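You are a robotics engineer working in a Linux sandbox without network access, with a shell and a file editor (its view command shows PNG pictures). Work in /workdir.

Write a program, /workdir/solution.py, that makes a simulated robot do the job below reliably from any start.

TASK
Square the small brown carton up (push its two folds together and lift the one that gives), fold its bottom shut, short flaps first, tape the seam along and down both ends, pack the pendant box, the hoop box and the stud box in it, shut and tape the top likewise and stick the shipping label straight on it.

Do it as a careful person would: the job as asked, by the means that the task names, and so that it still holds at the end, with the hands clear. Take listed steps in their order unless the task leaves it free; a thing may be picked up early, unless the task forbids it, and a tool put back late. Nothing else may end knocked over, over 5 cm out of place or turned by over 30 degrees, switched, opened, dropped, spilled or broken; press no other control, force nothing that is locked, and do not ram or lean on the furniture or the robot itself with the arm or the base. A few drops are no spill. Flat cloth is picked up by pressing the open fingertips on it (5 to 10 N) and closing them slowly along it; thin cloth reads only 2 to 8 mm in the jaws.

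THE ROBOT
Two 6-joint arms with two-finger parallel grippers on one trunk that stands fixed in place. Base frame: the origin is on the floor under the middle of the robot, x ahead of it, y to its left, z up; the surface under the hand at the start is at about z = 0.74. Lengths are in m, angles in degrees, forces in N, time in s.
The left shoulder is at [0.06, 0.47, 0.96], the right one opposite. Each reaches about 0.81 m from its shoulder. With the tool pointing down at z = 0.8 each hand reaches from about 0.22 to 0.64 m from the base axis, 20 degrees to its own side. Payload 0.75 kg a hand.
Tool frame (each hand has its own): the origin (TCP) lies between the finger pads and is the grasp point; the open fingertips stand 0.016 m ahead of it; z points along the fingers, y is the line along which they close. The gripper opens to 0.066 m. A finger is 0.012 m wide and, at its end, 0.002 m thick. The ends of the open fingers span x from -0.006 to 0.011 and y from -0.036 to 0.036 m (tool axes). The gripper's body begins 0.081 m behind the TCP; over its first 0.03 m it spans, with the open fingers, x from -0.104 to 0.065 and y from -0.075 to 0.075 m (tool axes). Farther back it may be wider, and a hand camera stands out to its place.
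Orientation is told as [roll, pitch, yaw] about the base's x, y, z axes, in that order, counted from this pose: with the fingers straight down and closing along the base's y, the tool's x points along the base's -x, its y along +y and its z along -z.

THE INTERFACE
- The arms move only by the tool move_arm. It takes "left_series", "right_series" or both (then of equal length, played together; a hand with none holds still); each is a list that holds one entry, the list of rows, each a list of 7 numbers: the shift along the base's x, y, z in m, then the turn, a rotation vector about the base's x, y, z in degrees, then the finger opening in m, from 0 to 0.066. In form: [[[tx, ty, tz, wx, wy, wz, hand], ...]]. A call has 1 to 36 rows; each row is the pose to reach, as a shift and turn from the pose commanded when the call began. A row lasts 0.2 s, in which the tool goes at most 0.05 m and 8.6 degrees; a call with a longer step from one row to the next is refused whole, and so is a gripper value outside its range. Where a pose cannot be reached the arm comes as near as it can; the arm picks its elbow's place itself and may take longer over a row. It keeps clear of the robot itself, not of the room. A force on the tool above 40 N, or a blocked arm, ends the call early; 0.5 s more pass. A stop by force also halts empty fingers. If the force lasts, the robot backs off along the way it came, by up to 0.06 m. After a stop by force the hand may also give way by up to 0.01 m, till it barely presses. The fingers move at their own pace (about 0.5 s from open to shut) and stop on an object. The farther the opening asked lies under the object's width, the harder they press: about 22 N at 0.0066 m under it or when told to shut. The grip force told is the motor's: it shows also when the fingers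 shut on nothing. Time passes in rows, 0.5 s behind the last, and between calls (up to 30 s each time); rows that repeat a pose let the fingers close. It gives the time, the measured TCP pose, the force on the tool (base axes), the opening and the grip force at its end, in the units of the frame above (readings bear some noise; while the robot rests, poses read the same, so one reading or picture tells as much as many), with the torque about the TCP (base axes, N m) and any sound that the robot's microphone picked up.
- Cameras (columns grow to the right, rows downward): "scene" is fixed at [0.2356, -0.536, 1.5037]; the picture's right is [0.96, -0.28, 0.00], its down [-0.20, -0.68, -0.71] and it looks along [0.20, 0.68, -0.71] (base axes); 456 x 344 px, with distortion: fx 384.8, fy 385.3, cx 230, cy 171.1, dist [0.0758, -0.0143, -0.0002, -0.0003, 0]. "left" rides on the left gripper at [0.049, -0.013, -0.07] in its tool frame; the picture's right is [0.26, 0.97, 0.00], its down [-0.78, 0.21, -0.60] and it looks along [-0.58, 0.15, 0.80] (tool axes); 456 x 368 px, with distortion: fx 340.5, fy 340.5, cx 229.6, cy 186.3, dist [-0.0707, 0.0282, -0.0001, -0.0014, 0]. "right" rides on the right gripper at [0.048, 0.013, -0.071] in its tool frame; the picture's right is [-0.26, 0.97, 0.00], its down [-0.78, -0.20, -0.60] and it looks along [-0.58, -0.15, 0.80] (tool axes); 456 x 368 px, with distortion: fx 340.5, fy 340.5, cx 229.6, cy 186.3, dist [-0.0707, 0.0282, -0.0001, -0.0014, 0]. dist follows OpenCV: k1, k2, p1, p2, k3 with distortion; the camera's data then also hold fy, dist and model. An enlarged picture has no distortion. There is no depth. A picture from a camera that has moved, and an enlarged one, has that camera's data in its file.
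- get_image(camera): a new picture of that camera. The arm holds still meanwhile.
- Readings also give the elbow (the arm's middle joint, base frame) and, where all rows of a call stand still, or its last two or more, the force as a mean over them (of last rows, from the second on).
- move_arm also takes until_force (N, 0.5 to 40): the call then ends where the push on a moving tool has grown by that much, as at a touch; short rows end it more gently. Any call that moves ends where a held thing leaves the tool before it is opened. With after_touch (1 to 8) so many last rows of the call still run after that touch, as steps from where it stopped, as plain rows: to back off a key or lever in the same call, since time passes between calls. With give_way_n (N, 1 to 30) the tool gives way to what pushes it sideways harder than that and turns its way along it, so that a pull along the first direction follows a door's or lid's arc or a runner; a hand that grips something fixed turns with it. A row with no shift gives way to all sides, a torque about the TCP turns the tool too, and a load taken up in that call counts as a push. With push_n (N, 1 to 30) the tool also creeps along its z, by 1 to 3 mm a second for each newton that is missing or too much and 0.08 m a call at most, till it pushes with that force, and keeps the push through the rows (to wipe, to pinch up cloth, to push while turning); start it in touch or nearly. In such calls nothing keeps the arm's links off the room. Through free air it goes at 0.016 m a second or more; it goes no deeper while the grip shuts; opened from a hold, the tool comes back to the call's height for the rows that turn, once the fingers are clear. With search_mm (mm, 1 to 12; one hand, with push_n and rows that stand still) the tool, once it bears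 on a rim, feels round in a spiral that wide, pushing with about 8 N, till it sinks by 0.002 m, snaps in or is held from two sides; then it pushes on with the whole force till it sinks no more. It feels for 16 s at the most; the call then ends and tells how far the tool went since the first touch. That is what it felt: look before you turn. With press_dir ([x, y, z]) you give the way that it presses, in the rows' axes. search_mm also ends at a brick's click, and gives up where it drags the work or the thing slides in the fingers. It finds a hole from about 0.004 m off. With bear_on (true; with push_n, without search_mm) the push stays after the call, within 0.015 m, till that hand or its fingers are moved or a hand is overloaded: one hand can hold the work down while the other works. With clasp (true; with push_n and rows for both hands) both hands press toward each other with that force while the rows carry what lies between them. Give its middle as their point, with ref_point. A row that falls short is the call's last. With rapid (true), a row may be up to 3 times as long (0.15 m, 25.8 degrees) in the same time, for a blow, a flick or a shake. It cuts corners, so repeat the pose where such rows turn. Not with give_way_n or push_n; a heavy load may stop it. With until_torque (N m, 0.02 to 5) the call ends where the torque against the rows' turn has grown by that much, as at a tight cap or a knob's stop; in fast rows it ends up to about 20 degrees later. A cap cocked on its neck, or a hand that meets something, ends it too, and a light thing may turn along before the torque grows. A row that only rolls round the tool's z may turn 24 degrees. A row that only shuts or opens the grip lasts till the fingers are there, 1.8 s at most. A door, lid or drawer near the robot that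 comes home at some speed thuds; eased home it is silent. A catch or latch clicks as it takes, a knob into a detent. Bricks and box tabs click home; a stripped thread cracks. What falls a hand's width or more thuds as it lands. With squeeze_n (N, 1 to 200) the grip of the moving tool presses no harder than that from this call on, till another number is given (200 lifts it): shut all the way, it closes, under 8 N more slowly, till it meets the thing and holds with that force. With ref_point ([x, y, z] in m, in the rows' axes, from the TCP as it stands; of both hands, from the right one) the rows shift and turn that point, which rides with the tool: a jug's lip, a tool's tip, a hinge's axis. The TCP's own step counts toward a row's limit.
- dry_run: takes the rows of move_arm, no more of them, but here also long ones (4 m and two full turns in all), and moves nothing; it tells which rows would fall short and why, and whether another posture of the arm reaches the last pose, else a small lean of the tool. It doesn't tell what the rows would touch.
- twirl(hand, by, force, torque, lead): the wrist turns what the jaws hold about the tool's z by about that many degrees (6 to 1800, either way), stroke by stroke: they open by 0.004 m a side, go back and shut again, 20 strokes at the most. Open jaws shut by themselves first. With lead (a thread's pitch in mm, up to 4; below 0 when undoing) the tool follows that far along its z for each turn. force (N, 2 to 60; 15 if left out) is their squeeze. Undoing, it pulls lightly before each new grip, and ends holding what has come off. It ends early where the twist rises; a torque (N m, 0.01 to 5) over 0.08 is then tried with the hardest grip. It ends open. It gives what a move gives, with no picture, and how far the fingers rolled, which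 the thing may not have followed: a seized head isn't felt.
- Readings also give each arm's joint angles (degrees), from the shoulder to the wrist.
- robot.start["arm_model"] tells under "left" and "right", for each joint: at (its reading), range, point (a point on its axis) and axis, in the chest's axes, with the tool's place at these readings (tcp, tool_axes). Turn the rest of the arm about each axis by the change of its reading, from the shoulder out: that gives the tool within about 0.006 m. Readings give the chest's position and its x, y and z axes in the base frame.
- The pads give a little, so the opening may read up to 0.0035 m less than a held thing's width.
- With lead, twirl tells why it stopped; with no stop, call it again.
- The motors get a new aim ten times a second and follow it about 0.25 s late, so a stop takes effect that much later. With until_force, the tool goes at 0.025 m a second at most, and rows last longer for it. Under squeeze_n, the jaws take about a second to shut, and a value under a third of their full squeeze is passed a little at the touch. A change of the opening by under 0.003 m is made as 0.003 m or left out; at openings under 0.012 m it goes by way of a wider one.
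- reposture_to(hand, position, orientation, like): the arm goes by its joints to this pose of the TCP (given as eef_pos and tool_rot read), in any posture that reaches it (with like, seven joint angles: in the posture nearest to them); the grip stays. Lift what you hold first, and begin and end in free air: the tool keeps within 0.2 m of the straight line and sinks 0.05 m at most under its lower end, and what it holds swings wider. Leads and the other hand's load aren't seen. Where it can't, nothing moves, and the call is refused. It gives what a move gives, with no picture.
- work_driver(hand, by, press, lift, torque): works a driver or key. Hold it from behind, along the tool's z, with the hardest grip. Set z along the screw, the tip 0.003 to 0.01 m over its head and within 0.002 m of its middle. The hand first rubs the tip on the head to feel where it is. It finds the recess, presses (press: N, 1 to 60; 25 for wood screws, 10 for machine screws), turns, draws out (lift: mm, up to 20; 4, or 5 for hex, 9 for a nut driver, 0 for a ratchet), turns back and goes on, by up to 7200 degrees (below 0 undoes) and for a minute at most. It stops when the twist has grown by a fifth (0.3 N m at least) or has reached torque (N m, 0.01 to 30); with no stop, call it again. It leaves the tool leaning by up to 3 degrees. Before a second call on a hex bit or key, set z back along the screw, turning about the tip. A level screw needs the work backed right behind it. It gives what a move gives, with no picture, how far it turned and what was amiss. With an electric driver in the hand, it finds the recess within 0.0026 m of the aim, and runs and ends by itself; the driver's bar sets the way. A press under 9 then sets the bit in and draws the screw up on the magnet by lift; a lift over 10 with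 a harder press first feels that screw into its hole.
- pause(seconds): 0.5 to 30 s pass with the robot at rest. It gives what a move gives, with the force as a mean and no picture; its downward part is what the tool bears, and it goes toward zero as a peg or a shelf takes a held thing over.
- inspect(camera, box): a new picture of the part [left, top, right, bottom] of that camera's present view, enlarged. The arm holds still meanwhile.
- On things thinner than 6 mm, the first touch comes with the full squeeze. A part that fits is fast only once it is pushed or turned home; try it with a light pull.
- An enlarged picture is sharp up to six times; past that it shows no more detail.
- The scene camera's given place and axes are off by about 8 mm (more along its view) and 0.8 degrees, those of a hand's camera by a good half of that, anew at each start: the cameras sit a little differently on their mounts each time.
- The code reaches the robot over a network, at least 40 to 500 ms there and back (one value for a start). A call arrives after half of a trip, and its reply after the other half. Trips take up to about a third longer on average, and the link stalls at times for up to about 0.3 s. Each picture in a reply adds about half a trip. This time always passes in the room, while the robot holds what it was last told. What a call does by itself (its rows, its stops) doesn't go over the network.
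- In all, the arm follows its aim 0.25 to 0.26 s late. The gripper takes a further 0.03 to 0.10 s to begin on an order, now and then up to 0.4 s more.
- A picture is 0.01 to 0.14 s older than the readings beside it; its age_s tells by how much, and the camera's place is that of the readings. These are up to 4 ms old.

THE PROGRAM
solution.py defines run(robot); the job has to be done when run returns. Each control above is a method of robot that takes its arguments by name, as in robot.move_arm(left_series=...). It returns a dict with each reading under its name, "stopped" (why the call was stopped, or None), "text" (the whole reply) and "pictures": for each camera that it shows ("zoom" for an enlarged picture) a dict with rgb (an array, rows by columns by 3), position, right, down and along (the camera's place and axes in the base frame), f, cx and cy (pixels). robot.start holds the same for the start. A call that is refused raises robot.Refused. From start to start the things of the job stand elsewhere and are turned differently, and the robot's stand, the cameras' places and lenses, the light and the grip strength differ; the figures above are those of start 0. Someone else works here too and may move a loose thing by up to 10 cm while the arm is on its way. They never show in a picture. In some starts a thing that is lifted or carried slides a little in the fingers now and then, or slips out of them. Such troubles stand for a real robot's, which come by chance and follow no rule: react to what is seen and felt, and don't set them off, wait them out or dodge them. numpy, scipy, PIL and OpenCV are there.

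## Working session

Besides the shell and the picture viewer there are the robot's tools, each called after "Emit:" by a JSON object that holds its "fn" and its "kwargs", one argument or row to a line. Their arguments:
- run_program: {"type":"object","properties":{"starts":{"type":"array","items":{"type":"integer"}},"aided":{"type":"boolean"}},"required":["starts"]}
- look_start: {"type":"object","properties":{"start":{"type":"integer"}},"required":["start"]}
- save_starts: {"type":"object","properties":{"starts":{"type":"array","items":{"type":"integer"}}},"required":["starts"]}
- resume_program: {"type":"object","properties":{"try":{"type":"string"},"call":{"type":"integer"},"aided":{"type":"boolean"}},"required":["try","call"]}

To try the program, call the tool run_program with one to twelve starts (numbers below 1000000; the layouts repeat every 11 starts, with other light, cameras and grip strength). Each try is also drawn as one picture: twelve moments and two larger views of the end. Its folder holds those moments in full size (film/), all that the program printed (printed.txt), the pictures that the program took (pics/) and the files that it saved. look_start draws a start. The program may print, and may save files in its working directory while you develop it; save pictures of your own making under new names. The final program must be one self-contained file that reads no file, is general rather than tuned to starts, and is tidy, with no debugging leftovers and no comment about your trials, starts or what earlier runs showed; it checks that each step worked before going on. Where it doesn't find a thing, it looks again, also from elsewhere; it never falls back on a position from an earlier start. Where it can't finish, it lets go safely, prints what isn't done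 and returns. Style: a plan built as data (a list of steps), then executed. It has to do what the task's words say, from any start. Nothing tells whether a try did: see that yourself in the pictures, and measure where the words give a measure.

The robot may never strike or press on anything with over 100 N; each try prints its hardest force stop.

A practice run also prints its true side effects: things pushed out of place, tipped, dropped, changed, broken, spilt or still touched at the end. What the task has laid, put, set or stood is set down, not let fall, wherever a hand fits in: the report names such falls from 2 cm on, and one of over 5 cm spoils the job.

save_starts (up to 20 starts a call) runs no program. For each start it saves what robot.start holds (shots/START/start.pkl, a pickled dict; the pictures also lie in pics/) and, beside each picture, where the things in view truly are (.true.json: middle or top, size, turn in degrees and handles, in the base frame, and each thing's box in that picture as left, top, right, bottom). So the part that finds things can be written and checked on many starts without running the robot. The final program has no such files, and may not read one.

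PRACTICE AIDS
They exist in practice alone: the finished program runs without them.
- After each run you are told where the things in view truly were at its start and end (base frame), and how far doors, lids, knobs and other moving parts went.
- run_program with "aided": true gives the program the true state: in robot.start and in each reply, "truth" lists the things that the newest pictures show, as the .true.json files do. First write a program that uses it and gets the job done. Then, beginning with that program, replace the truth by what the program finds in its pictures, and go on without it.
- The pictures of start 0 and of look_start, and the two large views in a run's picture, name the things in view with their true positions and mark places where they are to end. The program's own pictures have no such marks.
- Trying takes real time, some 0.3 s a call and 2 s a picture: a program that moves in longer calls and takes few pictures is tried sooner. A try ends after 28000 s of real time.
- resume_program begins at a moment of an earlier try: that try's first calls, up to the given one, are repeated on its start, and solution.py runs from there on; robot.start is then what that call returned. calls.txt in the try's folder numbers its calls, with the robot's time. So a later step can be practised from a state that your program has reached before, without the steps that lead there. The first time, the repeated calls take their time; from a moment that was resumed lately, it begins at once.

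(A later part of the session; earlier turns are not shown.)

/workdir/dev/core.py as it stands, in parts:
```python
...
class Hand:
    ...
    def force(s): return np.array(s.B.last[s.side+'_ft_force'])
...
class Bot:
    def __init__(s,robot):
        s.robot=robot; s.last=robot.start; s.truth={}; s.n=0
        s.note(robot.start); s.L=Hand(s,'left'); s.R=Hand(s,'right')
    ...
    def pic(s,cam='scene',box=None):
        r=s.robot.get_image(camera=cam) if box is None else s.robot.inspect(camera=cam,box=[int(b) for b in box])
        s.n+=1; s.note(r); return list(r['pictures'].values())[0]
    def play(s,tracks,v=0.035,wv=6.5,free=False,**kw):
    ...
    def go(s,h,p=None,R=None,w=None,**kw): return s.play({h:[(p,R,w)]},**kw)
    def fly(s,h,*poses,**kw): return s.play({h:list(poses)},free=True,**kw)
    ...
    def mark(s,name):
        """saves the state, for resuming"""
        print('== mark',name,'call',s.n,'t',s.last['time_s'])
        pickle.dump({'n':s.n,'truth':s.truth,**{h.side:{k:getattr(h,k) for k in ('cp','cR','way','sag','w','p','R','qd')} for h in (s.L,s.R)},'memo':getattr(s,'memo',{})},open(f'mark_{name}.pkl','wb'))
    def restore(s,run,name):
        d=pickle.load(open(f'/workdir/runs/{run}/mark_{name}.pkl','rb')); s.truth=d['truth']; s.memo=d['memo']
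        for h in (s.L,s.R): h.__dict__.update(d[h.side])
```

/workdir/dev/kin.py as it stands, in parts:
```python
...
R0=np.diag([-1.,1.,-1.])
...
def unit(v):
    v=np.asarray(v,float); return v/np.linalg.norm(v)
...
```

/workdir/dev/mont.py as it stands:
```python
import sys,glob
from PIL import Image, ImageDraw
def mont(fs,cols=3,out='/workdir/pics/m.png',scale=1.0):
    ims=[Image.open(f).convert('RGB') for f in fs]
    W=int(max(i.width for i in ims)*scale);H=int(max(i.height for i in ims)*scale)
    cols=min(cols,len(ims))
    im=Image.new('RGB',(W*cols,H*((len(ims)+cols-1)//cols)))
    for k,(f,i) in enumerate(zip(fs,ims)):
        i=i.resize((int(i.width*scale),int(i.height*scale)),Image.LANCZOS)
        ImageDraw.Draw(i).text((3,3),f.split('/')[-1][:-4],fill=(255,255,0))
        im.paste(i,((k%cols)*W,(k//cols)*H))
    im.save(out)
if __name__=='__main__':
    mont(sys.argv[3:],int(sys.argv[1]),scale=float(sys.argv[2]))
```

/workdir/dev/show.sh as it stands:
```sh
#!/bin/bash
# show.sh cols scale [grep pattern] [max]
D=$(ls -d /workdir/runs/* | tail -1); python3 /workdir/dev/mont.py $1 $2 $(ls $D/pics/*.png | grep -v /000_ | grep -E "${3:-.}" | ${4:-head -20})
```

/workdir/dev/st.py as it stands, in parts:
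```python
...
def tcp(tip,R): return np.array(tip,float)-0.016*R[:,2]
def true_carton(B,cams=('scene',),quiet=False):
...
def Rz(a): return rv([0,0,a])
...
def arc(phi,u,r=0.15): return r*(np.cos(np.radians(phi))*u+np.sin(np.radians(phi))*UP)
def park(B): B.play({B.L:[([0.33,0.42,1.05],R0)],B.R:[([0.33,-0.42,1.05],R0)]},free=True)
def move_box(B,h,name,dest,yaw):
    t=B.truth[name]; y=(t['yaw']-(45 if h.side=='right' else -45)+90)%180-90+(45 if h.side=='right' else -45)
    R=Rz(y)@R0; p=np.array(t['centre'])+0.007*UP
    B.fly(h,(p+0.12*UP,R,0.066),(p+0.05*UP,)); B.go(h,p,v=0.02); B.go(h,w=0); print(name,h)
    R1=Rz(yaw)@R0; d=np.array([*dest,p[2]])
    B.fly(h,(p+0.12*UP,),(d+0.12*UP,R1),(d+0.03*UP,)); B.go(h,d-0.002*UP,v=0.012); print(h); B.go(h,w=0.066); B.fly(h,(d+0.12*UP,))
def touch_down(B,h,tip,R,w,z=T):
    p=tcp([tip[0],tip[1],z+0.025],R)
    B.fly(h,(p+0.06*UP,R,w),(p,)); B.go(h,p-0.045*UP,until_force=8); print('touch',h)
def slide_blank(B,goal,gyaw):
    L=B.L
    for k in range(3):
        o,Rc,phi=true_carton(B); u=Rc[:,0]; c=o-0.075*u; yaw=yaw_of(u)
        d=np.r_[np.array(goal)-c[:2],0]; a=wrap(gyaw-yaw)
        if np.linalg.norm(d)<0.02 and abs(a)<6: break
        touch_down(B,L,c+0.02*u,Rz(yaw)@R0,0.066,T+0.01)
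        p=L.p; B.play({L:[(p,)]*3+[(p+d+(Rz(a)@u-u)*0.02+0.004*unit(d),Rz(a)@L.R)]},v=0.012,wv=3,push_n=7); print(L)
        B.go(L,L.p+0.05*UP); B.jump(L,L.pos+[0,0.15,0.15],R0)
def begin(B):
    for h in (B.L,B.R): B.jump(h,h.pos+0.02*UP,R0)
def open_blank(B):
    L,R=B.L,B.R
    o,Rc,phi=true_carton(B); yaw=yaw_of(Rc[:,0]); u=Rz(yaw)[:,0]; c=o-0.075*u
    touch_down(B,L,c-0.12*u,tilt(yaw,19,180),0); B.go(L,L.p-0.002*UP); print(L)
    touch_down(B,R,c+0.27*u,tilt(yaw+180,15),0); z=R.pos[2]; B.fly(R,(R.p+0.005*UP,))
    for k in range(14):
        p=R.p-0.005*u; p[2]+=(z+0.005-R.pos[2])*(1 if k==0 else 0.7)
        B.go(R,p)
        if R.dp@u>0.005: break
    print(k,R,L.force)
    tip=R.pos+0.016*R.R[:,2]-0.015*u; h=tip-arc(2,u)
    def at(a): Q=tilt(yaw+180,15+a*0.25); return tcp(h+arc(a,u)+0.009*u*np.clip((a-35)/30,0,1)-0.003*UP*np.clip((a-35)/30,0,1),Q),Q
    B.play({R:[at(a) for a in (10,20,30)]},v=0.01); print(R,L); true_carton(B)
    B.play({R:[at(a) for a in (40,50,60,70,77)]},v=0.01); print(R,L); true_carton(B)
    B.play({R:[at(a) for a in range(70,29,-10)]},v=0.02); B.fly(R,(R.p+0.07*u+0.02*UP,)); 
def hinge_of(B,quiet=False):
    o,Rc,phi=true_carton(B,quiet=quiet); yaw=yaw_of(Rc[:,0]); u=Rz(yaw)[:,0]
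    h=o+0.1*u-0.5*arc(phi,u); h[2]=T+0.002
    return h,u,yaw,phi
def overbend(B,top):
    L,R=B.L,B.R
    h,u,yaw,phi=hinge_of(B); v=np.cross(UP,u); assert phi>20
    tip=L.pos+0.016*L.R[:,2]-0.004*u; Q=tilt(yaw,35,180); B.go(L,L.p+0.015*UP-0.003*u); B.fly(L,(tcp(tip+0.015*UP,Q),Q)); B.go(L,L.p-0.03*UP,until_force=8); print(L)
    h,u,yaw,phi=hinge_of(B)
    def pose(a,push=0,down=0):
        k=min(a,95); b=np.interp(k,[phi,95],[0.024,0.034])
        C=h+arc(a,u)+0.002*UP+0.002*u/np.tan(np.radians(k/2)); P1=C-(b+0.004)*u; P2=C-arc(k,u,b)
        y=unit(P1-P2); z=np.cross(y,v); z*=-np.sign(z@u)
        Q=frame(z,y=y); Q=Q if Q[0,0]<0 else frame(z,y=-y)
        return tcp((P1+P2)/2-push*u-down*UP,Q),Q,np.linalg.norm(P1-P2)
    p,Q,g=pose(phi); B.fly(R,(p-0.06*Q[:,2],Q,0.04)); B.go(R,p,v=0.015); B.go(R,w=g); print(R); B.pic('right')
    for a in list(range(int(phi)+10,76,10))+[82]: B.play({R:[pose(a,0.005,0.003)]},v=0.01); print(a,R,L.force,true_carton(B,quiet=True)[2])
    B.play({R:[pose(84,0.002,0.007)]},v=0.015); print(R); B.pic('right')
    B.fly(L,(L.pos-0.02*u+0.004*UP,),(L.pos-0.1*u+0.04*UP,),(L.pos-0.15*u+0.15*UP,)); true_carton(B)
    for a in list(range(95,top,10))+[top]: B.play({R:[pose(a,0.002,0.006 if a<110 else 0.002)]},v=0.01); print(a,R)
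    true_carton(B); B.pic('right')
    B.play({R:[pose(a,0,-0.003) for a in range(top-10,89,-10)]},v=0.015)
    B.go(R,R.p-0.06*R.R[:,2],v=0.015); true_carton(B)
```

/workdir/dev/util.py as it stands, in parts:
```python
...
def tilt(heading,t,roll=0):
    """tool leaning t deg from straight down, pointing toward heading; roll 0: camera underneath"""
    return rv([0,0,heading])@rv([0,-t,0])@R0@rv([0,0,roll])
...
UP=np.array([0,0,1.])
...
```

```bash
cd /workdir
python3 - <<'E'
import re
s=open('dev/st.py').read()
a=s.index('def move_box'); b=s.index('def slide_blank')
s=s[:a]+'''def move_box(B,h,name,dest,yaw):
  for k in range(3):
    t=B.truth[name]; y=(t['yaw']-(45 if h.side=='right' else -45)+90)%180-90+(45 if h.side=='right' else -45)
    R=Rz(y)@R0; p=np.array(t['centre'])+0.007*UP
    B.fly(h,(p+0.12*UP,R,0.066),(p+0.05*UP,)); B.go(h,p,v=0.02); B.go(h,w=0)
    R1=Rz(yaw)@R0; d=np.array([*dest,p[2]])
    B.fly(h,(p+0.045*UP,),(d+0.045*UP,R1))
    if h.width<0.04: B.fly(h,(h.p+0.1*UP,None,0.066)); B.fly(h,([0.33,-0.42,1.05],R0)); B.pic(); continue
    B.go(h,d-0.002*UP,v=0.012); B.go(h,w=0.066); B.fly(h,(d+0.12*UP,)); return
def touch(B,h,goal,force=9):
    """moves toward goal until something stands in the way"""
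    d=unit(goal-h.p); R=h.R
    for k in range(4):
        F=h.force; r=B.go(h,goal,R,until_force=force)
        if not r['stopped']: return False
        print('  touch',h.side[0],h.pos,'dF',(h.force-F).round(1),r['stopped'][:150] if k==0 and not B.memo.get('t') else ''); B.memo['t']=1
        a=h.pos; B.go(h,h.p+0.004*d)
        if (h.pos-a)@d<0.002: B.go(h,h.p-0.003*d); return True
    return True
def touch_down(B,h,tip,R,w,z=T):
    p=tcp([tip[0],tip[1],z+0.025],R)
    B.fly(h,(p+0.06*UP,R,w),(p+0.008*UP,)); B.go(h,p); touch(B,h,p-0.045*UP)
'''+s[b:]
s=s.replace("B.go(L,L.p-0.03*UP,until_force=8); print(L)","touch(B,L,L.p-0.03*UP); print(L)")
open('dev/st.py','w').write(s)
s=open('dev/core.py').read()
s=s.replace("s.truth={}; s.n=0","s.truth={}; s.n=0; s.memo={}")
open('dev/core.py','w').write(s)
E
```

```text
(no output)
```

Emit:
{"fn": "run_program", "kwargs": {
  "starts": [7],
  "aided": true
}}

```text
start 7: the program crashed; ended at 85 s after 56 calls; force stops 0; side effects: order carton left is still touched; picture: runs/027_start7/film.png
truly, at the start (base frame, m): pendant box middle [0.26, -0.044, 0.757], turned 0.0 degrees; small brown carton inside top [0.33, 0.275, 0.818], turned -90.0 degrees; hoop box middle [0.549, 0.082, 0.757], turned -180.0 degrees; stud box middle [0.413, -0.146, 0.757], turned 34.0 degrees; shipping label middle [0.563, -0.05, 0.815], turned -90.0 degrees; small brown carton right wall middle [0.37, 0.1, 0.744], turned to 2.0 degrees (shut 90.0, open 0.0); small brown carton left wall middle [0.37, 0.3, 0.748], turned to 2.0 degrees (shut 90.0, open 0.0); small brown carton back wall middle [0.37, 0.125, 0.751], turned to 178.0 degrees (shut 90.0, open 0.0); small brown carton right bottom flap middle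 [0.29, 0.1, 0.744], turned to -0.0 degrees (shut 90.0, open 0.0); small brown carton left top flap middle [0.45, 0.3, 0.748], turned to 0.0 degrees (shut 90.0, open 0.0); small brown carton front top flap middle [0.454, 0.275, 0.742], turned to 0.0 degrees (shut 90.0, open 0.0); small brown carton back bottom flap middle [0.286, 0.125, 0.751], turned to 0.0 degrees (shut 90.0, open 0.0); small brown carton right top flap middle [0.45, 0.1, 0.744], turned to -0.0 degrees (shut 90.0, open 0.0); small brown carton left bottom flap middle [0.29, 0.3, 0.748], turned to 0.0 degrees (shut 90.0, open 0.0); small brown carton back top flap middle [0.454, 0.125, 0.751], turned to 0.0 degrees (shut 90.0, open 0.0); small brown carton front bottom flap middle [0.286, 0.275, 0.742], turned to 0.0 degrees (shut 90.0, open 0.0)
truly, at the end (base frame, m): small brown carton inside top [0.301, 0.06, 0.818], turned -86.0 degrees; hoop box middle [0.549, 0.082, 0.757], turned -180.0 degrees; shipping label middle [0.563, -0.05, 0.815], turned -90.0 degrees; small brown carton left wall middle [0.339, 0.088, 0.748], turned to 2.0 degrees (shut 90.0, open 0.0); small brown carton left top flap middle [0.419, 0.093, 0.748], turned to 0.0 degrees (shut 90.0, open 0.0); small brown carton left bottom flap middle [0.26, 0.083, 0.748], turned to 0.0 degrees (shut 90.0, open 0.0); small brown carton front top flap middle [0.425, 0.068, 0.742], turned to 0.1 degrees (shut 90.0, open 0.0); small brown carton front bottom flap middle [0.257, 0.057, 0.742], turned to 0.2 degrees (shut 90.0, open 0.0); small brown carton right wall middle [0.352, -0.112, 0.744], turned to 2.0 degrees (shut 90.0, open 0.0); small brown carton back wall middle [0.351, -0.087, 0.751], turned to 178.0 degrees (shut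 90.0, open 0.0); small brown carton right top flap middle [0.432, -0.107, 0.744], turned to -0.0 degrees (shut 90.0, open 0.0); small brown carton right bottom flap middle [0.273, -0.117, 0.744], turned to 0.0 degrees (shut 90.0, open 0.0); small brown carton back top flap middle [0.434, -0.081, 0.751], turned to 0.0 degrees (shut 90.0, open 0.0); small brown carton back bottom flap middle [0.267, -0.092, 0.751], turned to 0.0 degrees (shut 90.0, open 0.0); gold fan pendant middle [0.541, -0.315, 0.77], turned -90.0 degrees; copper fan pendant middle [0.577, -0.315, 0.77], turned -90.0 degrees
truly, parts that move: small brown carton right wall turns from 90 (shut) to 0 (open) degrees: 2 at the start, 2 to 2 on the way, 2 at the end; small brown carton left wall turns from 90 (shut) to 0 (open) degrees: 2 at the start, 2 to 2 on the way, 2 at the end; small brown carton back wall turns from 90 (shut) to 0 (open) degrees: 178 at the start, 178 to 178 on the way, 178 at the end; small brown carton right bottom flap turns from 90 (shut) to 0 (open) degrees: -0 at the start, -0 to 0.1 on the way, 0 at the end; small brown carton left top flap turns from 90 (shut) to 0 (open) degrees: 0 at the start, 0 to 0 on the way, 0 at the end; small brown carton front top flap turns from 90 (shut) to 0 (open) degrees: 0 at the start, 0 to 0.1 on the way, 0.1 at the end; small brown carton back bottom flap turns from 90 (shut) to 0 (open) degrees: 0 at the start, 0 to 0 on the way, 0 at the end; small brown carton right top flap turns from 90 (shut) to 0 (open) degrees: -0 at the start, -0 to -0 on the way, -0 at the end
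  t30.2 carton [0.37  0.2   0.746] u [-0. -1.  0.] v [ 1. -0. -0.] phi 2.0 bB:0 fB:0 ft:0 lB:0 lt:0
  touch l [0.3698 0.2532 0.7669] dF [-3.  0.  0.] stopped in row 2 (left hand): the force on the tool changed by as much as was asked; the commanded pose now lies on the row's line, as far along as th
l [0.3565 0.0154 0.7644] dp [12.1  1.1 -1.5] dR [-0.7 -0.9  0.9] F [-4.2 10.9  9.4] w 0.066
  t47.5 carton [ 0.348 -0.032  0.746] u [ 0.08 -1.    0.  ] v [ 1.    0.08 -0.  ] phi 2.0 bB:0 bt:0 fB:0 ft:0 lB:0 lt:0 rt:-0
== mark slid call 27 t 47.5
  t47.5 carton [ 0.348 -0.032  0.746] u [ 0.08 -1.    0.  ] v [ 1.    0.08 -0.  ] phi 2.0 bB:0 bt:0 fB:0 ft:0 lB:0 lt:0 rt:-0
  touch l [0.3332 0.165  0.7515] dF [ 3.3 -4.5 -2.9] 
l [0.3357 0.1628 0.7585] dp [ 2.5 -2.2 10. ] dR [-0.6 -0.7 -0.1] F [-1.1  2.2  1.9] w 0.0
  touch r [ 0.3635 -0.2308  0.7604] dF [-4.4 -3.   0.7] 
8 r [ 0.3625 -0.1945  0.7672] dp [ 2.8 -8.5 -3. ] dR [-0.6  0.1 -0.7] F [-5.8 -8.5  2.8] w 0.0 [-0.9  0.5  0.5]
r [ 0.362  -0.1622  0.8369] dp [ 2.4 -0.7  0.6] dR [ 0.  -0.   0.1] F [ 1.3  0.  -5.3] w 0.0 l [0.3367 0.1644 0.7577] dp [ 3.5 -0.6  9.2] dR [-0.5 -0.4  0.2] F [1.1 0.1 1.1] w 0.0
  t77.4 carton [ 0.346 -0.012  0.746] u [ 0.06 -1.    0.  ] v [ 1.    0.06 -0.  ] phi 2.0 bB:0 bt:0 fB:0 ft:0 lB:0 lt:0 rt:-0
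r [ 0.3556 -0.0785  0.9005] dp [ 3.1 -1.  -2.4] dR [-0.2 -0.1 -0.5] F [-5.9 -6.8  0. ] w 0.0 l [0.3367 0.1643 0.7578] dp [ 3.5 -0.7  9.3] dR [-0.5 -0.4  0.2] F [0.1 0.5 0.6] w 0.0
  t81.1 carton [ 0.346 -0.012  0.746] u [ 0.06 -1.    0.  ] v [ 1.    0.06 -0.  ] phi 2.0 bB:0 bt:0 fB:0 ft:0 lB:0 lt:0 rt:-0
== mark open call 55 t 85.1
  t85.1 carton [ 0.346 -0.012  0.746] u [ 0.06 -1.    0.  ] v [ 1.    0.06 -0.  ] phi 2.0 bB:0 bt:0 fB:0 ft:0 lB:0 lt:0 rt:-0
Traceback (most recent call last):
  File "solution.py", line 11, in run
    overbend(B,136); B.mark('square')
    ~~~~~~~~^^^^^^^
  File "/workdir/dev/st.py", line 79, in overbend
    h,u,yaw,phi=hinge_of(B); v=np.cross(UP,u); assert phi>20
                                                      ^^^^^^
AssertionError
```

```bash
cd /workdir
python3 - <<'E'
s=open('dev/st.py').read()
a=s.index('def touch(B'); b=s.index('def slide_blank')
s=s[:a]+'''def touch(B,h,d,dist,step=0.003):
    """steps along d until something stands in the way"""
    log=[]; lost=0
    for k in range(int(dist/step)):
        a=h.pos; B.go(h,h.p+step*d); m=(h.pos-a)@d; log.append(f'{m*1000:.1f}/{-h.force@d:.0f}')
        lost=lost+step-m if m<0.6*step else 0
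        if lost>0.0035: break
    print('  touch',h.side[0],h.pos,' '.join(log)); return lost
def touch_down(B,h,tip,R,w,z=T):
    p=tcp([tip[0],tip[1],z+0.014],R)
    B.fly(h,(p+0.07*UP,R,w),(p+0.02*UP,)); B.go(h,p,v=0.01); return touch(B,h,-UP,0.045)
'''+s[b:]
s=s.replace("touch(B,L,L.p-0.03*UP); print(L)","touch(B,L,-UP,0.04); print(L)")
s=s.replace("B.go(L,L.p-0.002*UP); print(L)","print(L)")
s=s.replace("z=R.pos[2]; B.fly(R,(R.p+0.005*UP,))","z=R.pos[2]; B.go(R,np.r_[R.p[:2],z+0.005])")
open('dev/st.py','w').write(s)
E
cat > solution.py <<'E'
import sys,time; sys.path.insert(0,'/workdir/dev')
from st import *
def run(robot):
    B=Bot(robot); L,R=B.L,B.R; B.restore('027_start7','slid'); B.n=27
    open_blank(B); B.mark('open')
    overbend(B,136); B.mark('square')
E
```

```text
(no output)
```

Emit:
{"fn": "resume_program", "kwargs": {
  "try": "027_start7",
  "call": 27,
  "aided": true
}}

```text
start 7: the program ran to its end; ended at 125 s after 69 calls; force stops 0; side effects: none; picture: runs/028_start7/film.png
truly, at the start (base frame, m): pendant box middle [0.26, -0.044, 0.757], turned 0.0 degrees; small brown carton inside top [0.33, 0.275, 0.818], turned -90.0 degrees; hoop box middle [0.549, 0.082, 0.757], turned -180.0 degrees; stud box middle [0.413, -0.146, 0.757], turned 34.0 degrees; shipping label middle [0.563, -0.05, 0.815], turned -90.0 degrees; small brown carton right wall middle [0.37, 0.1, 0.744], turned to 2.0 degrees (shut 90.0, open 0.0); small brown carton left wall middle [0.37, 0.3, 0.748], turned to 2.0 degrees (shut 90.0, open 0.0); small brown carton back wall middle [0.37, 0.125, 0.751], turned to 178.0 degrees (shut 90.0, open 0.0); small brown carton right bottom flap middle [0.29, 0.1, 0.744], turned to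 -0.0 degrees (shut 90.0, open 0.0); small brown carton left top flap middle [0.45, 0.3, 0.748], turned to 0.0 degrees (shut 90.0, open 0.0); small brown carton front top flap middle [0.454, 0.275, 0.742], turned to 0.0 degrees (shut 90.0, open 0.0); small brown carton back bottom flap middle [0.286, 0.125, 0.751], turned to 0.0 degrees (shut 90.0, open 0.0); small brown carton right top flap middle [0.45, 0.1, 0.744], turned to -0.0 degrees (shut 90.0, open 0.0); small brown carton left bottom flap middle [0.29, 0.3, 0.748], turned to 0.0 degrees (shut 90.0, open 0.0); small brown carton back top flap middle [0.454, 0.125, 0.751], turned to 0.0 degrees (shut 90.0, open 0.0); small brown carton front bottom flap middle [0.286, 0.275, 0.742], turned to 0.0 degrees (shut 90.0, open 0.0)
truly, at the end (base frame, m): small brown carton inside top [0.287, 0.162, 0.818], turned -82.0 degrees; hoop box middle [0.549, 0.082, 0.757], turned -180.0 degrees; shipping label middle [0.563, -0.05, 0.815], turned -90.0 degrees; small brown carton left wall middle [0.323, 0.192, 0.753], turned to 5.6 degrees (shut 90.0, open 0.0); small brown carton left top flap middle [0.402, 0.203, 0.753], turned to 0.0 degrees (shut 90.0, open 0.0); small brown carton front top flap middle [0.41, 0.178, 0.742], turned to 0.1 degrees (shut 90.0, open 0.0); small brown carton left bottom flap middle [0.244, 0.182, 0.754], turned to -0.9 degrees (shut 90.0, open 0.0); small brown carton front bottom flap middle [0.243, 0.156, 0.742], turned to 0.9 degrees (shut 90.0, open 0.0); small brown carton back wall middle [0.347, 0.019, 0.76], turned to 174.4 degrees (shut 90.0, open 0.0); small brown carton right wall middle [0.35, -0.007, 0.749], turned to 5.6 degrees (shut 90.0, open 0.0); small brown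 carton right bottom flap middle [0.271, -0.017, 0.749], turned to -0.0 degrees (shut 90.0, open 0.0); small brown carton back bottom flap middle [0.263, 0.008, 0.76], turned to 0.0 degrees (shut 90.0, open 0.0); small brown carton back top flap middle [0.43, 0.03, 0.76], turned to 0.0 degrees (shut 90.0, open 0.0); red tape gun middle [0.404, 0.504, 0.769], turned 10.0 degrees; label feeder middle [0.601, -0.05, 0.777], turned -90.0 degrees; black fan pendant middle [0.505, -0.315, 0.77], turned -90.0 degrees
truly, parts that move: small brown carton right wall turns from 90 (shut) to 0 (open) degrees: 2 at the start, 2 to 78.7 on the way, 5.6 at the end; small brown carton left wall turns from 90 (shut) to 0 (open) degrees: 2 at the start, 2 to 78.7 on the way, 5.6 at the end; small brown carton back wall turns from 90 (shut) to 0 (open) degrees: 178 at the start, 101.3 to 178 on the way, 174.4 at the end; small brown carton right bottom flap turns from 90 (shut) to 0 (open) degrees: -0 at the start, -0 to 0.1 on the way, -0 at the end; small brown carton left top flap turns from 90 (shut) to 0 (open) degrees: 0 at the start, 0 to 0 on the way, 0 at the end; small brown carton front top flap turns from 90 (shut) to 0 (open) degrees: 0 at the start, 0 to 0.1 on the way, 0.1 at the end; small brown carton back bottom flap turns from 90 (shut) to 0 (open) degrees: 0 at the start, 0 to 0 on the way, 0 at the end; small brown carton right top flap turns from 90 (shut) to 0 (open) degrees: -0 at the start, -0 to -0 on the way, -0 at the end
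:0 fB:0 ft:0 lB:0 lt:0 rB:0 rt:-0
== mark open call 59 t 86.6
  t86.6 carton [ 0.342 -0.016  0.776] u [ 0.04 -1.   -0.01] v [1.   0.04 0.  ] phi 25.6 bB:0 bt:0 fB:0 ft:0 lB:0 lt:0 rB:0 rt:-0
  touch l [0.3368 0.1695 0.7615] 0.7/5 1.3/4
l [0.3368 0.1695 0.7615] dp [ 2.8 -2.1  3. ] dR [-0.8 -0.3  0.2] F [-2.6  1.9  4.3] w 0.0
  t90.7 carton [ 0.342 -0.016  0.776] u [ 0.04 -1.   -0.  ] v [1.   0.04 0.  ] phi 25.5 bB:0 bt:0 fB:0 ft:0 lB:0 lt:0 rB:0 rt:-0
r [ 0.3524 -0.1797  0.814 ] dp [3.7 1.1 2.2] dR [ 0.2 -0.2 -0.6] F [-4.8 -3.5  4.2] w 0.0145
35 r [ 0.3512 -0.1607  0.8296] dp [ 3.3 -0.   1.7] dR [-0.  -0.1 -0.5] F [-0.8 -2.8 -0.2] w 0.0177 [-2.5  2.2  3.8] 22.4
45 r [ 0.3508 -0.1429  0.8507] dp [ 3.7 -0.5  4.6] dR [ 0.2 -0.4 -0.7] F [ 1.2 -2.  -2.9] w 0.0222 [-1.5  1.8  4.1] 22.0
55 r [ 0.3524 -0.1273  0.8627] dp [ 6.2 -5.7  1.3] dR [-0.1  0.  -1.2] F [-2.5 -7.1 -3.6] w 0.028 [-2.2  3.4  4.7] 29.3
65 r [ 0.3562 -0.1072  0.8774] dp [11.  -8.4  4. ] dR [-0.2 -0.2 -1.9] F [ -2.3 -10.8  -0.9] w 0.033 [-1.5  5.6  7.4] 27.1
75 r [ 0.3504 -0.0774  0.8843] dp [ 6.2 -2.8  2.7] dR [ 0.2  0.3 -1.4] F [ -5.6 -10.4   3.3] w 0.0395 [-1.6  4.   5.4] 21.2
82 r [ 0.3495 -0.059   0.8873] dp [ 6.  -1.9  2.4] dR [ 0.   0.3 -1.1] F [ -7.3 -10.9   4.6] w 0.045 [-1.   5.3  5. ] 20.6
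r [ 0.3531 -0.0612  0.8832] dp [ 9.7 -6.2  1.7] dR [-0.   0.8 -2.2] F [ -2.5 -10.8   5.2] w 0.0465
   stopped: stopped in row 4 (right hand): the held thing left the tool; the commanded pose is now the measured one
  t113.0 carton [0.345 0.033 0.828] u [ 0.11 -0.93  0.36] v [0.99 0.13 0.01] phi 18.30000000000001 bB:0 bt:0 fB:1 ft:0 lB:-1 lt:0 rB:0
95 r [ 0.3428 -0.0301  0.8845] dp [ 0.6 -2.8  1.7] dR [ 0.1  0.7 -1. ] F [-5.9 -7.8  1.1] w 0.0515
105 r [ 0.3405 -0.0053  0.8803] dp [-0.6 -3.7  2. ] dR [-0.   0.7 -1. ] F [-5.7 -8.3  1. ] w 0.0515
115 r [0.3396 0.0204 0.8753] dp [-0.5 -2.6  2. ] dR [-0.1  0.7 -1. ] F [-5.6 -9.2  0.7] w 0.0515
125 r [0.3395 0.0421 0.8621] dp [ 0.4 -3.5  1.8] dR [-0.2  0.7 -1. ] F [-5.8 -8.7  1.2] w 0.0515
135 r [0.341  0.0604 0.845 ] dp [ 2.7 -5.2  1.5] dR [-0.1  0.6 -1.3] F [ -6.7 -11.3   3. ] w 0.0522
136 r [0.3422 0.0616 0.8435] dp [ 4.  -5.8  1.9] dR [-0.1  0.6 -1.4] F [ -6.9 -11.8   4. ] w 0.0525
  t120.7 carton [0.34  0.163 0.808] u [ 0.12 -0.93  0.35] v [0.99 0.13 0.  ] phi 2.0 bB:0 bt:0 fB:1 ft:0 lB:-1 lt:0 rB:0
  t125.1 carton [0.337 0.093 0.751] u [ 0.13 -0.99 -0.  ] v [ 0.99  0.13 -0.  ] phi 5.6 bB:0 bt:0 fB:1 ft:0 lB:-1 lt:0 rB:-0
== mark square call 96 t 125.1
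```

```bash
cd /workdir; head -14 runs/028_start7/printed.txt | cut -c1-230; ls runs/028_start7/pics; dev/show.sh 4 0.8 . "head -16"
```

```text
  t47.6 carton [ 0.348 -0.032  0.746] u [ 0.08 -1.    0.  ] v [ 1.    0.08 -0.  ] phi 2.0 bB:0 bt:0 fB:0 ft:0 lB:0 lt:0 rt:-0
  touch l [0.3322 0.1652 0.7515] 3.1/4 1.7/2 3.8/4 1.7/3 2.9/4 4.5/5 1.2/6 0.0/15
l [0.3322 0.1652 0.7515] dp [ 1.2 -2.2  6.4] dR [-0.5 -0.7 -0.4] F [-7.3  8.7 15.1] w 0.0
  touch r [ 0.362  -0.2305  0.76  ] 2.8/3 4.2/3 2.0/3 1.4/8 0.0/15
6 r [ 0.3628 -0.203   0.7643] dp [ 0.9 -7.4  0.6] dR [-0.6  0.2 -0.8] F [-5.8 -9.5  2.8] w 0.0 [-5.5  7.2 12.7]
r [ 0.3677 -0.1844  0.8358] dp [  7.7 -14.3   2.4] dR [-0.9  0.1 -1.2] F [-1.1 -9.7 -2.4] w 0.0 l [0.3334 0.1646 0.7515] dp [ 2.4 -2.8  6.4] dR [-0.6 -0.8 -0.2] F [-5.9  9.1 12.8] w 0.0
  t79.0 carton [ 0.345 -0.012  0.781] u [ 0.07 -1.   -0.  ] v [ 1.    0.07 -0.  ] phi 29.8 bB:0 bt:0 fB:0 ft:0 lB:0 lt:0 rB:0 rt:-0
r [ 0.3637 -0.092   0.9098] dp [10.9 -5.9  9.8] dR [ 0.6 -0.9 -1.9] F [-2.5 -8.8  8.2] w 0.0 l [0.3334 0.1646 0.7514] dp [ 2.4 -2.8  6.3] dR [-0.6 -0.8 -0.2] F [-5.5  7.  14.5] w 0.0
  t82.7 carton [0.342 0.035 0.818] u [ 0.07 -1.   -0.01] v [ 1.    0.07 -0.  ] phi 78.7 bB:0 bt:0 fB:0 ft:0 lB:0 lt:0 rB:0 rt:-0
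== mark open call 59 t 86.6
  t86.6 carton [ 0.342 -0.016  0.776] u [ 0.04 -1.   -0.01] v [1.   0.04 0.  ] phi 25.6 bB:0 bt:0 fB:0 ft:0 lB:0 lt:0 rB:0 rt:-0
  touch l [0.3368 0.1695 0.7615] 0.7/5 1.3/4
l [0.3368 0.1695 0.7615] dp [ 2.8 -2.1  3. ] dR [-0.8 -0.3  0.2] F [-2.6  1.9  4.3] w 0.0
  t90.7 carton [ 0.342 -0.016  0.776] u [ 0.04 -1.   -0.  ] v [1.   0.04 0.  ] phi 25.5 bB:0 bt:0 fB:0 ft:0 lB:0 lt:0 rB:0 rt:-0
035_scene.json
035_scene.png
036_scene.json
036_scene.png
068_scene.json
068_scene.png
070_scene.json
070_scene.png
073_scene.json
073_scene.png
078_scene.json
078_scene.png
083_right.json
083_right.png
085_scene.json
085_scene.png
087_scene.json
087_scene.png
089_scene.json
089_scene.png
091_scene.json
091_scene.png
093_scene.json
093_scene.png
095_scene.json
095_scene.png
097_right.json
097_right.png
099_scene.json
099_scene.png
107_scene.json
107_scene.png
108_right.json
108_right.png
111_scene.json
111_scene.png
```

View /workdir/pics/m.png

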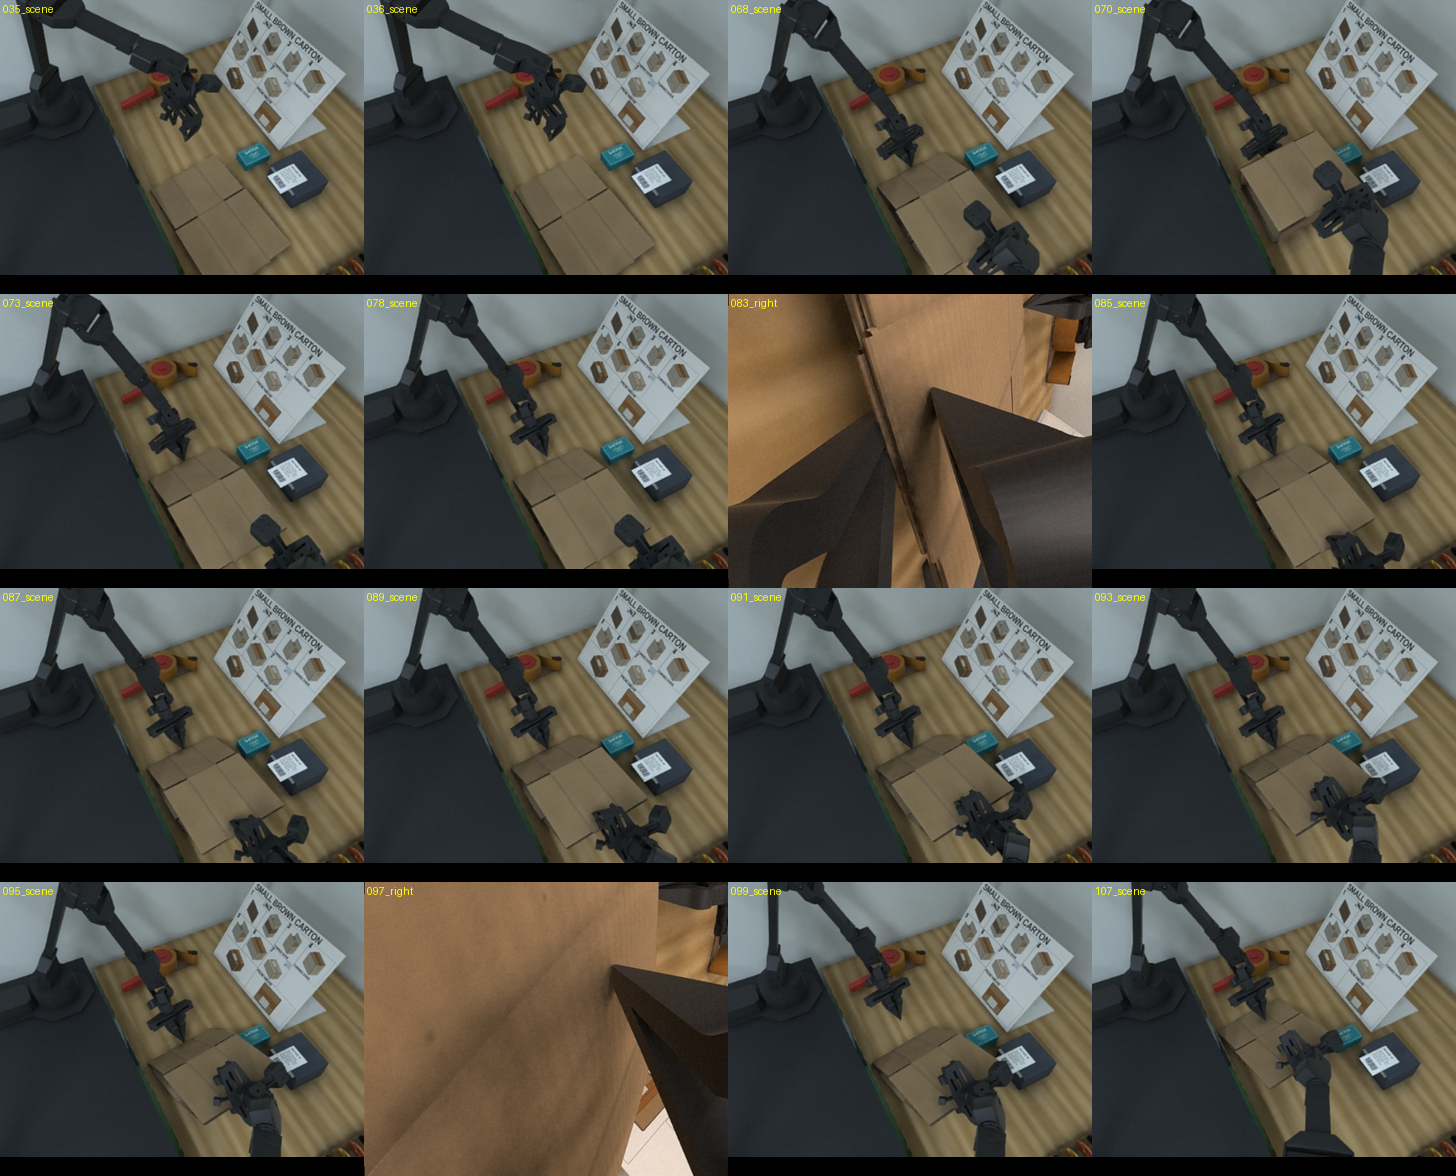

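```bash
cd /workdir
python3 - <<'E'
s=open('dev/st.py').read()
a=s.index('def overbend')
s=s[:a]+'''def feel(B,h,d,n=14,z=None,lag=0.005):
    """steps sideways until the hand lags"""
    for k in range(n):
        p=h.p+0.005*d
        if z is not None: p[2]+=(z-h.pos[2])*0.7
        B.go(h,p)
        if k and -h.dp@d>lag: return k
def overbend(B,top):
    L,R=B.L,B.R
    h,u,yaw,phi=hinge_of(B); v=np.cross(UP,u); assert phi>15
    Q=lambda t: tilt(yaw+180,t,90)
    tip=h+arc(phi,u)+0.035*u-0.02*UP
    B.fly(R,(tcp(tip+0.03*u+0.03*UP,Q(5)),Q(5),0),(tcp(tip,Q(5)),)); k=feel(B,R,-u,z=R.p[2]); print(k,R); B.pic('right')
    h,u,yaw,phi=hinge_of(B)
    off=R.p+0.016*R.R[:,2]-h-arc(phi,u); print('off',off@u,off[2])
    def at(a,dz=0,t=0): return tcp(h+arc(a,u)+off+dz*UP+0.02*np.radians(5-t)*u,Q(t)),Q(t)
    for seg in ([at(a,0.002,5) for a in range(int(phi)+8,51,8)],[at(60,0.002,0),at(70,0,-5)],[at(78,-0.004,-10)],[at(80,-0.012,-10)]):
        B.play({R:seg},v=0.01); print(R,L.force); true_carton(B)
    B.mark('mid')
    B.go(L,L.p-0.02*u+0.012*UP,v=0.01); true_carton(B)
    B.fly(L,(L.p-0.1*u+0.04*UP,),(L.p-0.15*u+0.15*UP,))
    for a in (90,100,110): B.play({R:[at(a,-0.012-(a-80)*0.0002,-10+(a-80)*0.3)]},v=0.01); print(R); true_carton(B)
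    def on(a,t): return tcp(h+arc(a,u,0.115)+arc(a-90,u,0.005),Q(t)),Q(t)
    for a in (120,130,top): B.play({R:[on(a,5)]},v=0.01); print(R); true_carton(B)
    B.play({R:[on(a,5) for a in range(top-10,79,-10)]},v=0.01); true_carton(B)
    B.fly(R,(R.p+0.04*u+0.1*UP,)); true_carton(B)
'''
s=s.replace("""        lost=lost+step-m if m<0.6*step else 0
        if lost>0.0035: break""","""        lost=m<0.0006 and -h.force@d>F+3; F=-h.force@d
        if lost: break""").replace("log=[]; lost=0","log=[]; F=-h.force@d")
open('dev/st.py','w').write(s)
E
cat > solution.py <<'E'
import sys,time; sys.path.insert(0,'/workdir/dev')
from st import *
def run(robot):
    B=Bot(robot); L,R=B.L,B.R; B.restore('028_start7','open'); B.n=59
    overbend(B,136); B.mark('square')
E
```

```text
(no output)
```

Emit:
{"fn": "resume_program", "kwargs": {
  "try": "028_start7",
  "call": 59,
  "aided": true
}}

```text
start 7: the program ran to its end; ended at 122 s after 37 calls; force stops 0; side effects: none; picture: runs/029_start7/film.png
truly, at the start (base frame, m): pendant box middle [0.26, -0.044, 0.757], turned 0.0 degrees; small brown carton inside top [0.33, 0.275, 0.818], turned -90.0 degrees; hoop box middle [0.549, 0.082, 0.757], turned -180.0 degrees; stud box middle [0.413, -0.146, 0.757], turned 34.0 degrees; shipping label middle [0.563, -0.05, 0.815], turned -90.0 degrees; small brown carton right wall middle [0.37, 0.1, 0.744], turned to 2.0 degrees (shut 90.0, open 0.0); small brown carton left wall middle [0.37, 0.3, 0.748], turned to 2.0 degrees (shut 90.0, open 0.0); small brown carton back wall middle [0.37, 0.125, 0.751], turned to 178.0 degrees (shut 90.0, open 0.0); small brown carton right bottom flap middle [0.29, 0.1, 0.744], turned to -0.0 degrees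 (shut 90.0, open 0.0); small brown carton left top flap middle [0.45, 0.3, 0.748], turned to 0.0 degrees (shut 90.0, open 0.0); small brown carton front top flap middle [0.454, 0.275, 0.742], turned to 0.0 degrees (shut 90.0, open 0.0); small brown carton back bottom flap middle [0.286, 0.125, 0.751], turned to 0.0 degrees (shut 90.0, open 0.0); small brown carton right top flap middle [0.45, 0.1, 0.744], turned to -0.0 degrees (shut 90.0, open 0.0); small brown carton left bottom flap middle [0.29, 0.3, 0.748], turned to 0.0 degrees (shut 90.0, open 0.0); small brown carton back top flap middle [0.454, 0.125, 0.751], turned to 0.0 degrees (shut 90.0, open 0.0); small brown carton front bottom flap middle [0.286, 0.275, 0.742], turned to 0.0 degrees (shut 90.0, open 0.0)
truly, at the end (base frame, m): small brown carton middle [0.332, 0.159, 0.742], turned -86.0 degrees; small brown carton inside top [0.293, 0.156, 0.818], turned -86.0 degrees; hoop box middle [0.549, 0.082, 0.757], turned -180.0 degrees; shipping label middle [0.563, -0.05, 0.815], turned -90.0 degrees; small brown carton left wall middle [0.33, 0.193, 0.78], turned to 27.4 degrees (shut 90.0, open 0.0); small brown carton back wall middle [0.341, 0.026, 0.815], turned to 152.6 degrees (shut 90.0, open 0.0); small brown carton left top flap middle [0.41, 0.198, 0.78], turned to 0.0 degrees (shut 90.0, open 0.0); small brown carton right wall middle [0.343, -0.008, 0.777], turned to 27.4 degrees (shut 90.0, open 0.0); small brown carton back top flap middle [0.425, 0.031, 0.815], turned to 0.0 degrees (shut 90.0, open 0.0); small brown carton left bottom flap middle [0.251, 0.188, 0.78], turned to 0.0 degrees (shut 90.0, open 0.0); small brown carton back bottom flap middle [0.257, 0.021, 0.815], turned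 to 0.0 degrees (shut 90.0, open 0.0); small brown carton right top flap middle [0.423, -0.003, 0.776], turned to -0.0 degrees (shut 90.0, open 0.0); small brown carton right bottom flap middle [0.263, -0.013, 0.777], turned to 0.0 degrees (shut 90.0, open 0.0); red tape gun middle [0.404, 0.504, 0.769], turned 10.0 degrees; small brown carton front top flap middle [0.416, 0.164, 0.742], turned to 0.4 degrees (shut 90.0, open 0.0); small brown carton front bottom flap middle [0.249, 0.153, 0.742], turned to 0.2 degrees (shut 90.0, open 0.0)
truly, parts that move: small brown carton right wall turns from 90 (shut) to 0 (open) degrees: 2 at the start, 2 to 84.5 on the way, 27.4 at the end; small brown carton left wall turns from 90 (shut) to 0 (open) degrees: 2 at the start, 2 to 84.5 on the way, 27.4 at the end; small brown carton back wall turns from 90 (shut) to 0 (open) degrees: 178 at the start, 95.5 to 178 on the way, 152.6 at the end; small brown carton right bottom flap turns from 90 (shut) to 0 (open) degrees: -0 at the start, -0 to -0 on the way, 0 at the end; small brown carton left top flap turns from 90 (shut) to 0 (open) degrees: 0 at the start, 0 to 0 on the way, 0 at the end; small brown carton front top flap turns from 90 (shut) to 0 (open) degrees: 0 at the start, 0 to 0.4 on the way, 0.4 at the end; small brown carton back bottom flap turns from 90 (shut) to 0 (open) degrees: 0 at the start, 0 to 0 on the way, 0 at the end; small brown carton right top flap turns from 90 (shut) to 0 (open) degrees: -0 at the start, -0 to -0 on the way, -0 at the end
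2.8  5.   9.8]
  t101.1 carton [0.344 0.026 0.816] u [ 0.06 -1.   -0.01] v [ 1.    0.06 -0.  ] phi 72.4 bB:0 bt:0 fB:0 ft:0 lB:0 lt:0 rB:0 rt:-0
r [ 0.3498 -0.0898  0.8894] dp [ 5.3 -3.2  8.6] dR [ 0.  -0.5 -0.1] F [ -6.4 -11.2   9.2] w 0.0 [-4.   3.7 10.2]
  t102.4 carton [0.343 0.038 0.819] u [ 0.06 -1.   -0.02] v [1.   0.06 0.  ] phi 81.7 bB:0 bt:0 fB:0 ft:0 lB:0 lt:0 rB:0 rt:-0
r [ 0.3501 -0.0844  0.8898] dp [ 5.8 -2.9 16. ] dR [ 0.5 -1.2 -0.6] F [ -8.2 -13.4  17.2] w 0.0 [-3.2  4.8  8.9]
  t103.5 carton [0.343 0.04  0.819] u [ 0.07 -1.   -0.02] v [ 1.    0.07 -0.  ] phi 83.9 bB:0 bt:0 fB:0 ft:0 lB:0 lt:0 rB:0 rt:-0
== mark mid call 77 t 103.5
  t105.0 carton [0.343 0.042 0.818] u [ 0.07 -1.   -0.  ] v [ 1.    0.07 -0.  ] phi 84.4 bB:0 bt:0 fB:0 ft:0 lB:0 lt:0 rB:0 rt:-0
r [ 0.3438 -0.0561  0.8709] dp [ 0.6 -0.9 -3.3] dR [-0.5  0.5  0.1] F [-3.8 -6.9  0.2] w 0.0
  t108.9 carton [0.336 0.087 0.787] u [ 0.06 -1.    0.  ] v [ 1.    0.06 -0.  ] phi 35.099999999999994 bB:0 bt:0 fB:0 ft:0 lB:0 lt:0 rB:0 rt:-0
r [ 0.3424 -0.0315  0.8669] dp [ 0.4 -2.5 -3.1] dR [-0.4  0.1  0.1] F [ -8.4 -12.1   0. ] w 0.0
  t110.4 carton [0.336 0.087 0.787] u [ 0.06 -1.    0.  ] v [ 1.    0.06 -0.  ] phi 35.099999999999994 bB:0 bt:0 fB:0 ft:0 lB:0 lt:0 rB:0 rt:-0
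r [ 0.3415 -0.0048  0.8588] dp [ 0.5 -1.2 -2.5] dR [-0.4  0.4  0. ] F [ -7.1 -13.7  -0.6] w 0.0
  t111.9 carton [0.336 0.087 0.787] u [ 0.06 -1.    0.  ] v [ 1.    0.06 -0.  ] phi 35.099999999999994 bB:0 bt:0 fB:0 ft:0 lB:0 lt:0 rB:0 rt:-0
r [0.3419 0.0008 0.8547] dp [-0.1 -2.5 -5.3] dR [-0.9  0.4 -0.1] F [ 8.4 13.  -2. ] w 0.0
  t113.0 carton [0.336 0.086 0.786] u [ 0.06 -1.    0.  ] v [ 1.    0.06 -0.  ] phi 34.19999999999999 bB:0 bt:0 fB:0 ft:0 lB:0 lt:0 rB:0 rt:-0
r [0.3408 0.0162 0.8459] dp [-0.4 -4.  -3.3] dR [-0.6 -0.   0. ] F [ -6.6 -13.3   0.3] w 0.0
  t114.5 carton [0.336 0.088 0.783] u [ 0.06 -1.    0.  ] v [1.   0.06 0.  ] phi 31.900000000000006 bB:0 bt:0 fB:0 ft:0 lB:0 lt:0 rB:0 rt:-0
r [0.3429 0.0252 0.8373] dp [ 2.1 -4.2 -4.1] dR [-0.7 -0.   0. ] F [ -7.5 -14.1  -0.1] w 0.0
  t115.8 carton [0.337 0.093 0.779] u [ 0.06 -1.   -0.  ] v [ 1.    0.06 -0.  ] phi 28.099999999999994 bB:0 bt:0 fB:0 ft:0 lB:0 lt:0 rB:0 rt:-0
  t119.7 carton [0.337 0.092 0.778] u [ 0.06 -1.   -0.  ] v [1.   0.06 0.  ] phi 27.400000000000006 bB:0 bt:0 fB:0 ft:0 lB:0 lt:0 rB:0 rt:-0
  t121.4 carton [0.337 0.092 0.778] u [ 0.06 -1.    0.  ] v [1.   0.06 0.  ] phi 27.4 bB:0 bt:0 fB:0 ft:0 lB:0 lt:0 rB:0
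== mark square call 96 t 121.4
```

```bash
cd /workdir; head -12 runs/029_start7/printed.txt | cut -c1-230; python3 dev/mont.py 4 0.8 $(ls runs/029_start7/pics/*.png | tail -16 | head -12)
```

```text
  t86.6 carton [ 0.342 -0.016  0.776] u [ 0.04 -1.   -0.01] v [ 1.    0.04 -0.  ] phi 25.6 bt:0 fB:0 ft:0 lB:0 lt:0 rB:0
5 r [ 0.3529 -0.1971  0.8025] dp [ 3.9 -7.4 -0.3] dR [-0.9  0.6 -0.2] F [ -6.7 -10.6   3.3] w 0.0
  t96.1 carton [ 0.343 -0.016  0.776] u [ 0.04 -1.   -0.  ] v [1.   0.04 0.  ] phi 25.5 bB:0 bt:0 fB:0 ft:0 lB:0 lt:0 rB:0
off 0.004543400392357236 -0.019685496743933092
r [ 0.3524 -0.1589  0.8539] dp [ 5.  -6.2  0.4] dR [-0.7 -0.  -0.4] F [-0.3 -4.7 -5. ] w 0.0 [-4.2  5.  10.2]
  t99.0 carton [0.343 0.002 0.802] u [ 0.05 -1.   -0.01] v [1.   0.05 0.  ] phi 50.4 bB:0 bt:0 fB:0 ft:0 lB:0 lt:0 rB:0 rt:-0
r [ 0.3511 -0.1119  0.883 ] dp [ 5.7 -5.5  3.8] dR [-0.3 -0.2 -0.4] F [ -6.3 -11.9   5.2] w 0.0 [-2.8  5.   9.8]
  t101.1 carton [0.344 0.026 0.816] u [ 0.06 -1.   -0.01] v [ 1.    0.06 -0.  ] phi 72.4 bB:0 bt:0 fB:0 ft:0 lB:0 lt:0 rB:0 rt:-0
r [ 0.3498 -0.0898  0.8894] dp [ 5.3 -3.2  8.6] dR [ 0.  -0.5 -0.1] F [ -6.4 -11.2   9.2] w 0.0 [-4.   3.7 10.2]
  t102.4 carton [0.343 0.038 0.819] u [ 0.06 -1.   -0.02] v [1.   0.06 0.  ] phi 81.7 bB:0 bt:0 fB:0 ft:0 lB:0 lt:0 rB:0 rt:-0
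r [ 0.3501 -0.0844  0.8898] dp [ 5.8 -2.9 16. ] dR [ 0.5 -1.2 -0.6] F [ -8.2 -13.4  17.2] w 0.0 [-3.2  4.8  8.9]
  t103.5 carton [0.343 0.04  0.819] u [ 0.07 -1.   -0.02] v [ 1.    0.07 -0.  ] phi 83.9 bB:0 bt:0 fB:0 ft:0 lB:0 lt:0 rB:0 rt:-0
```

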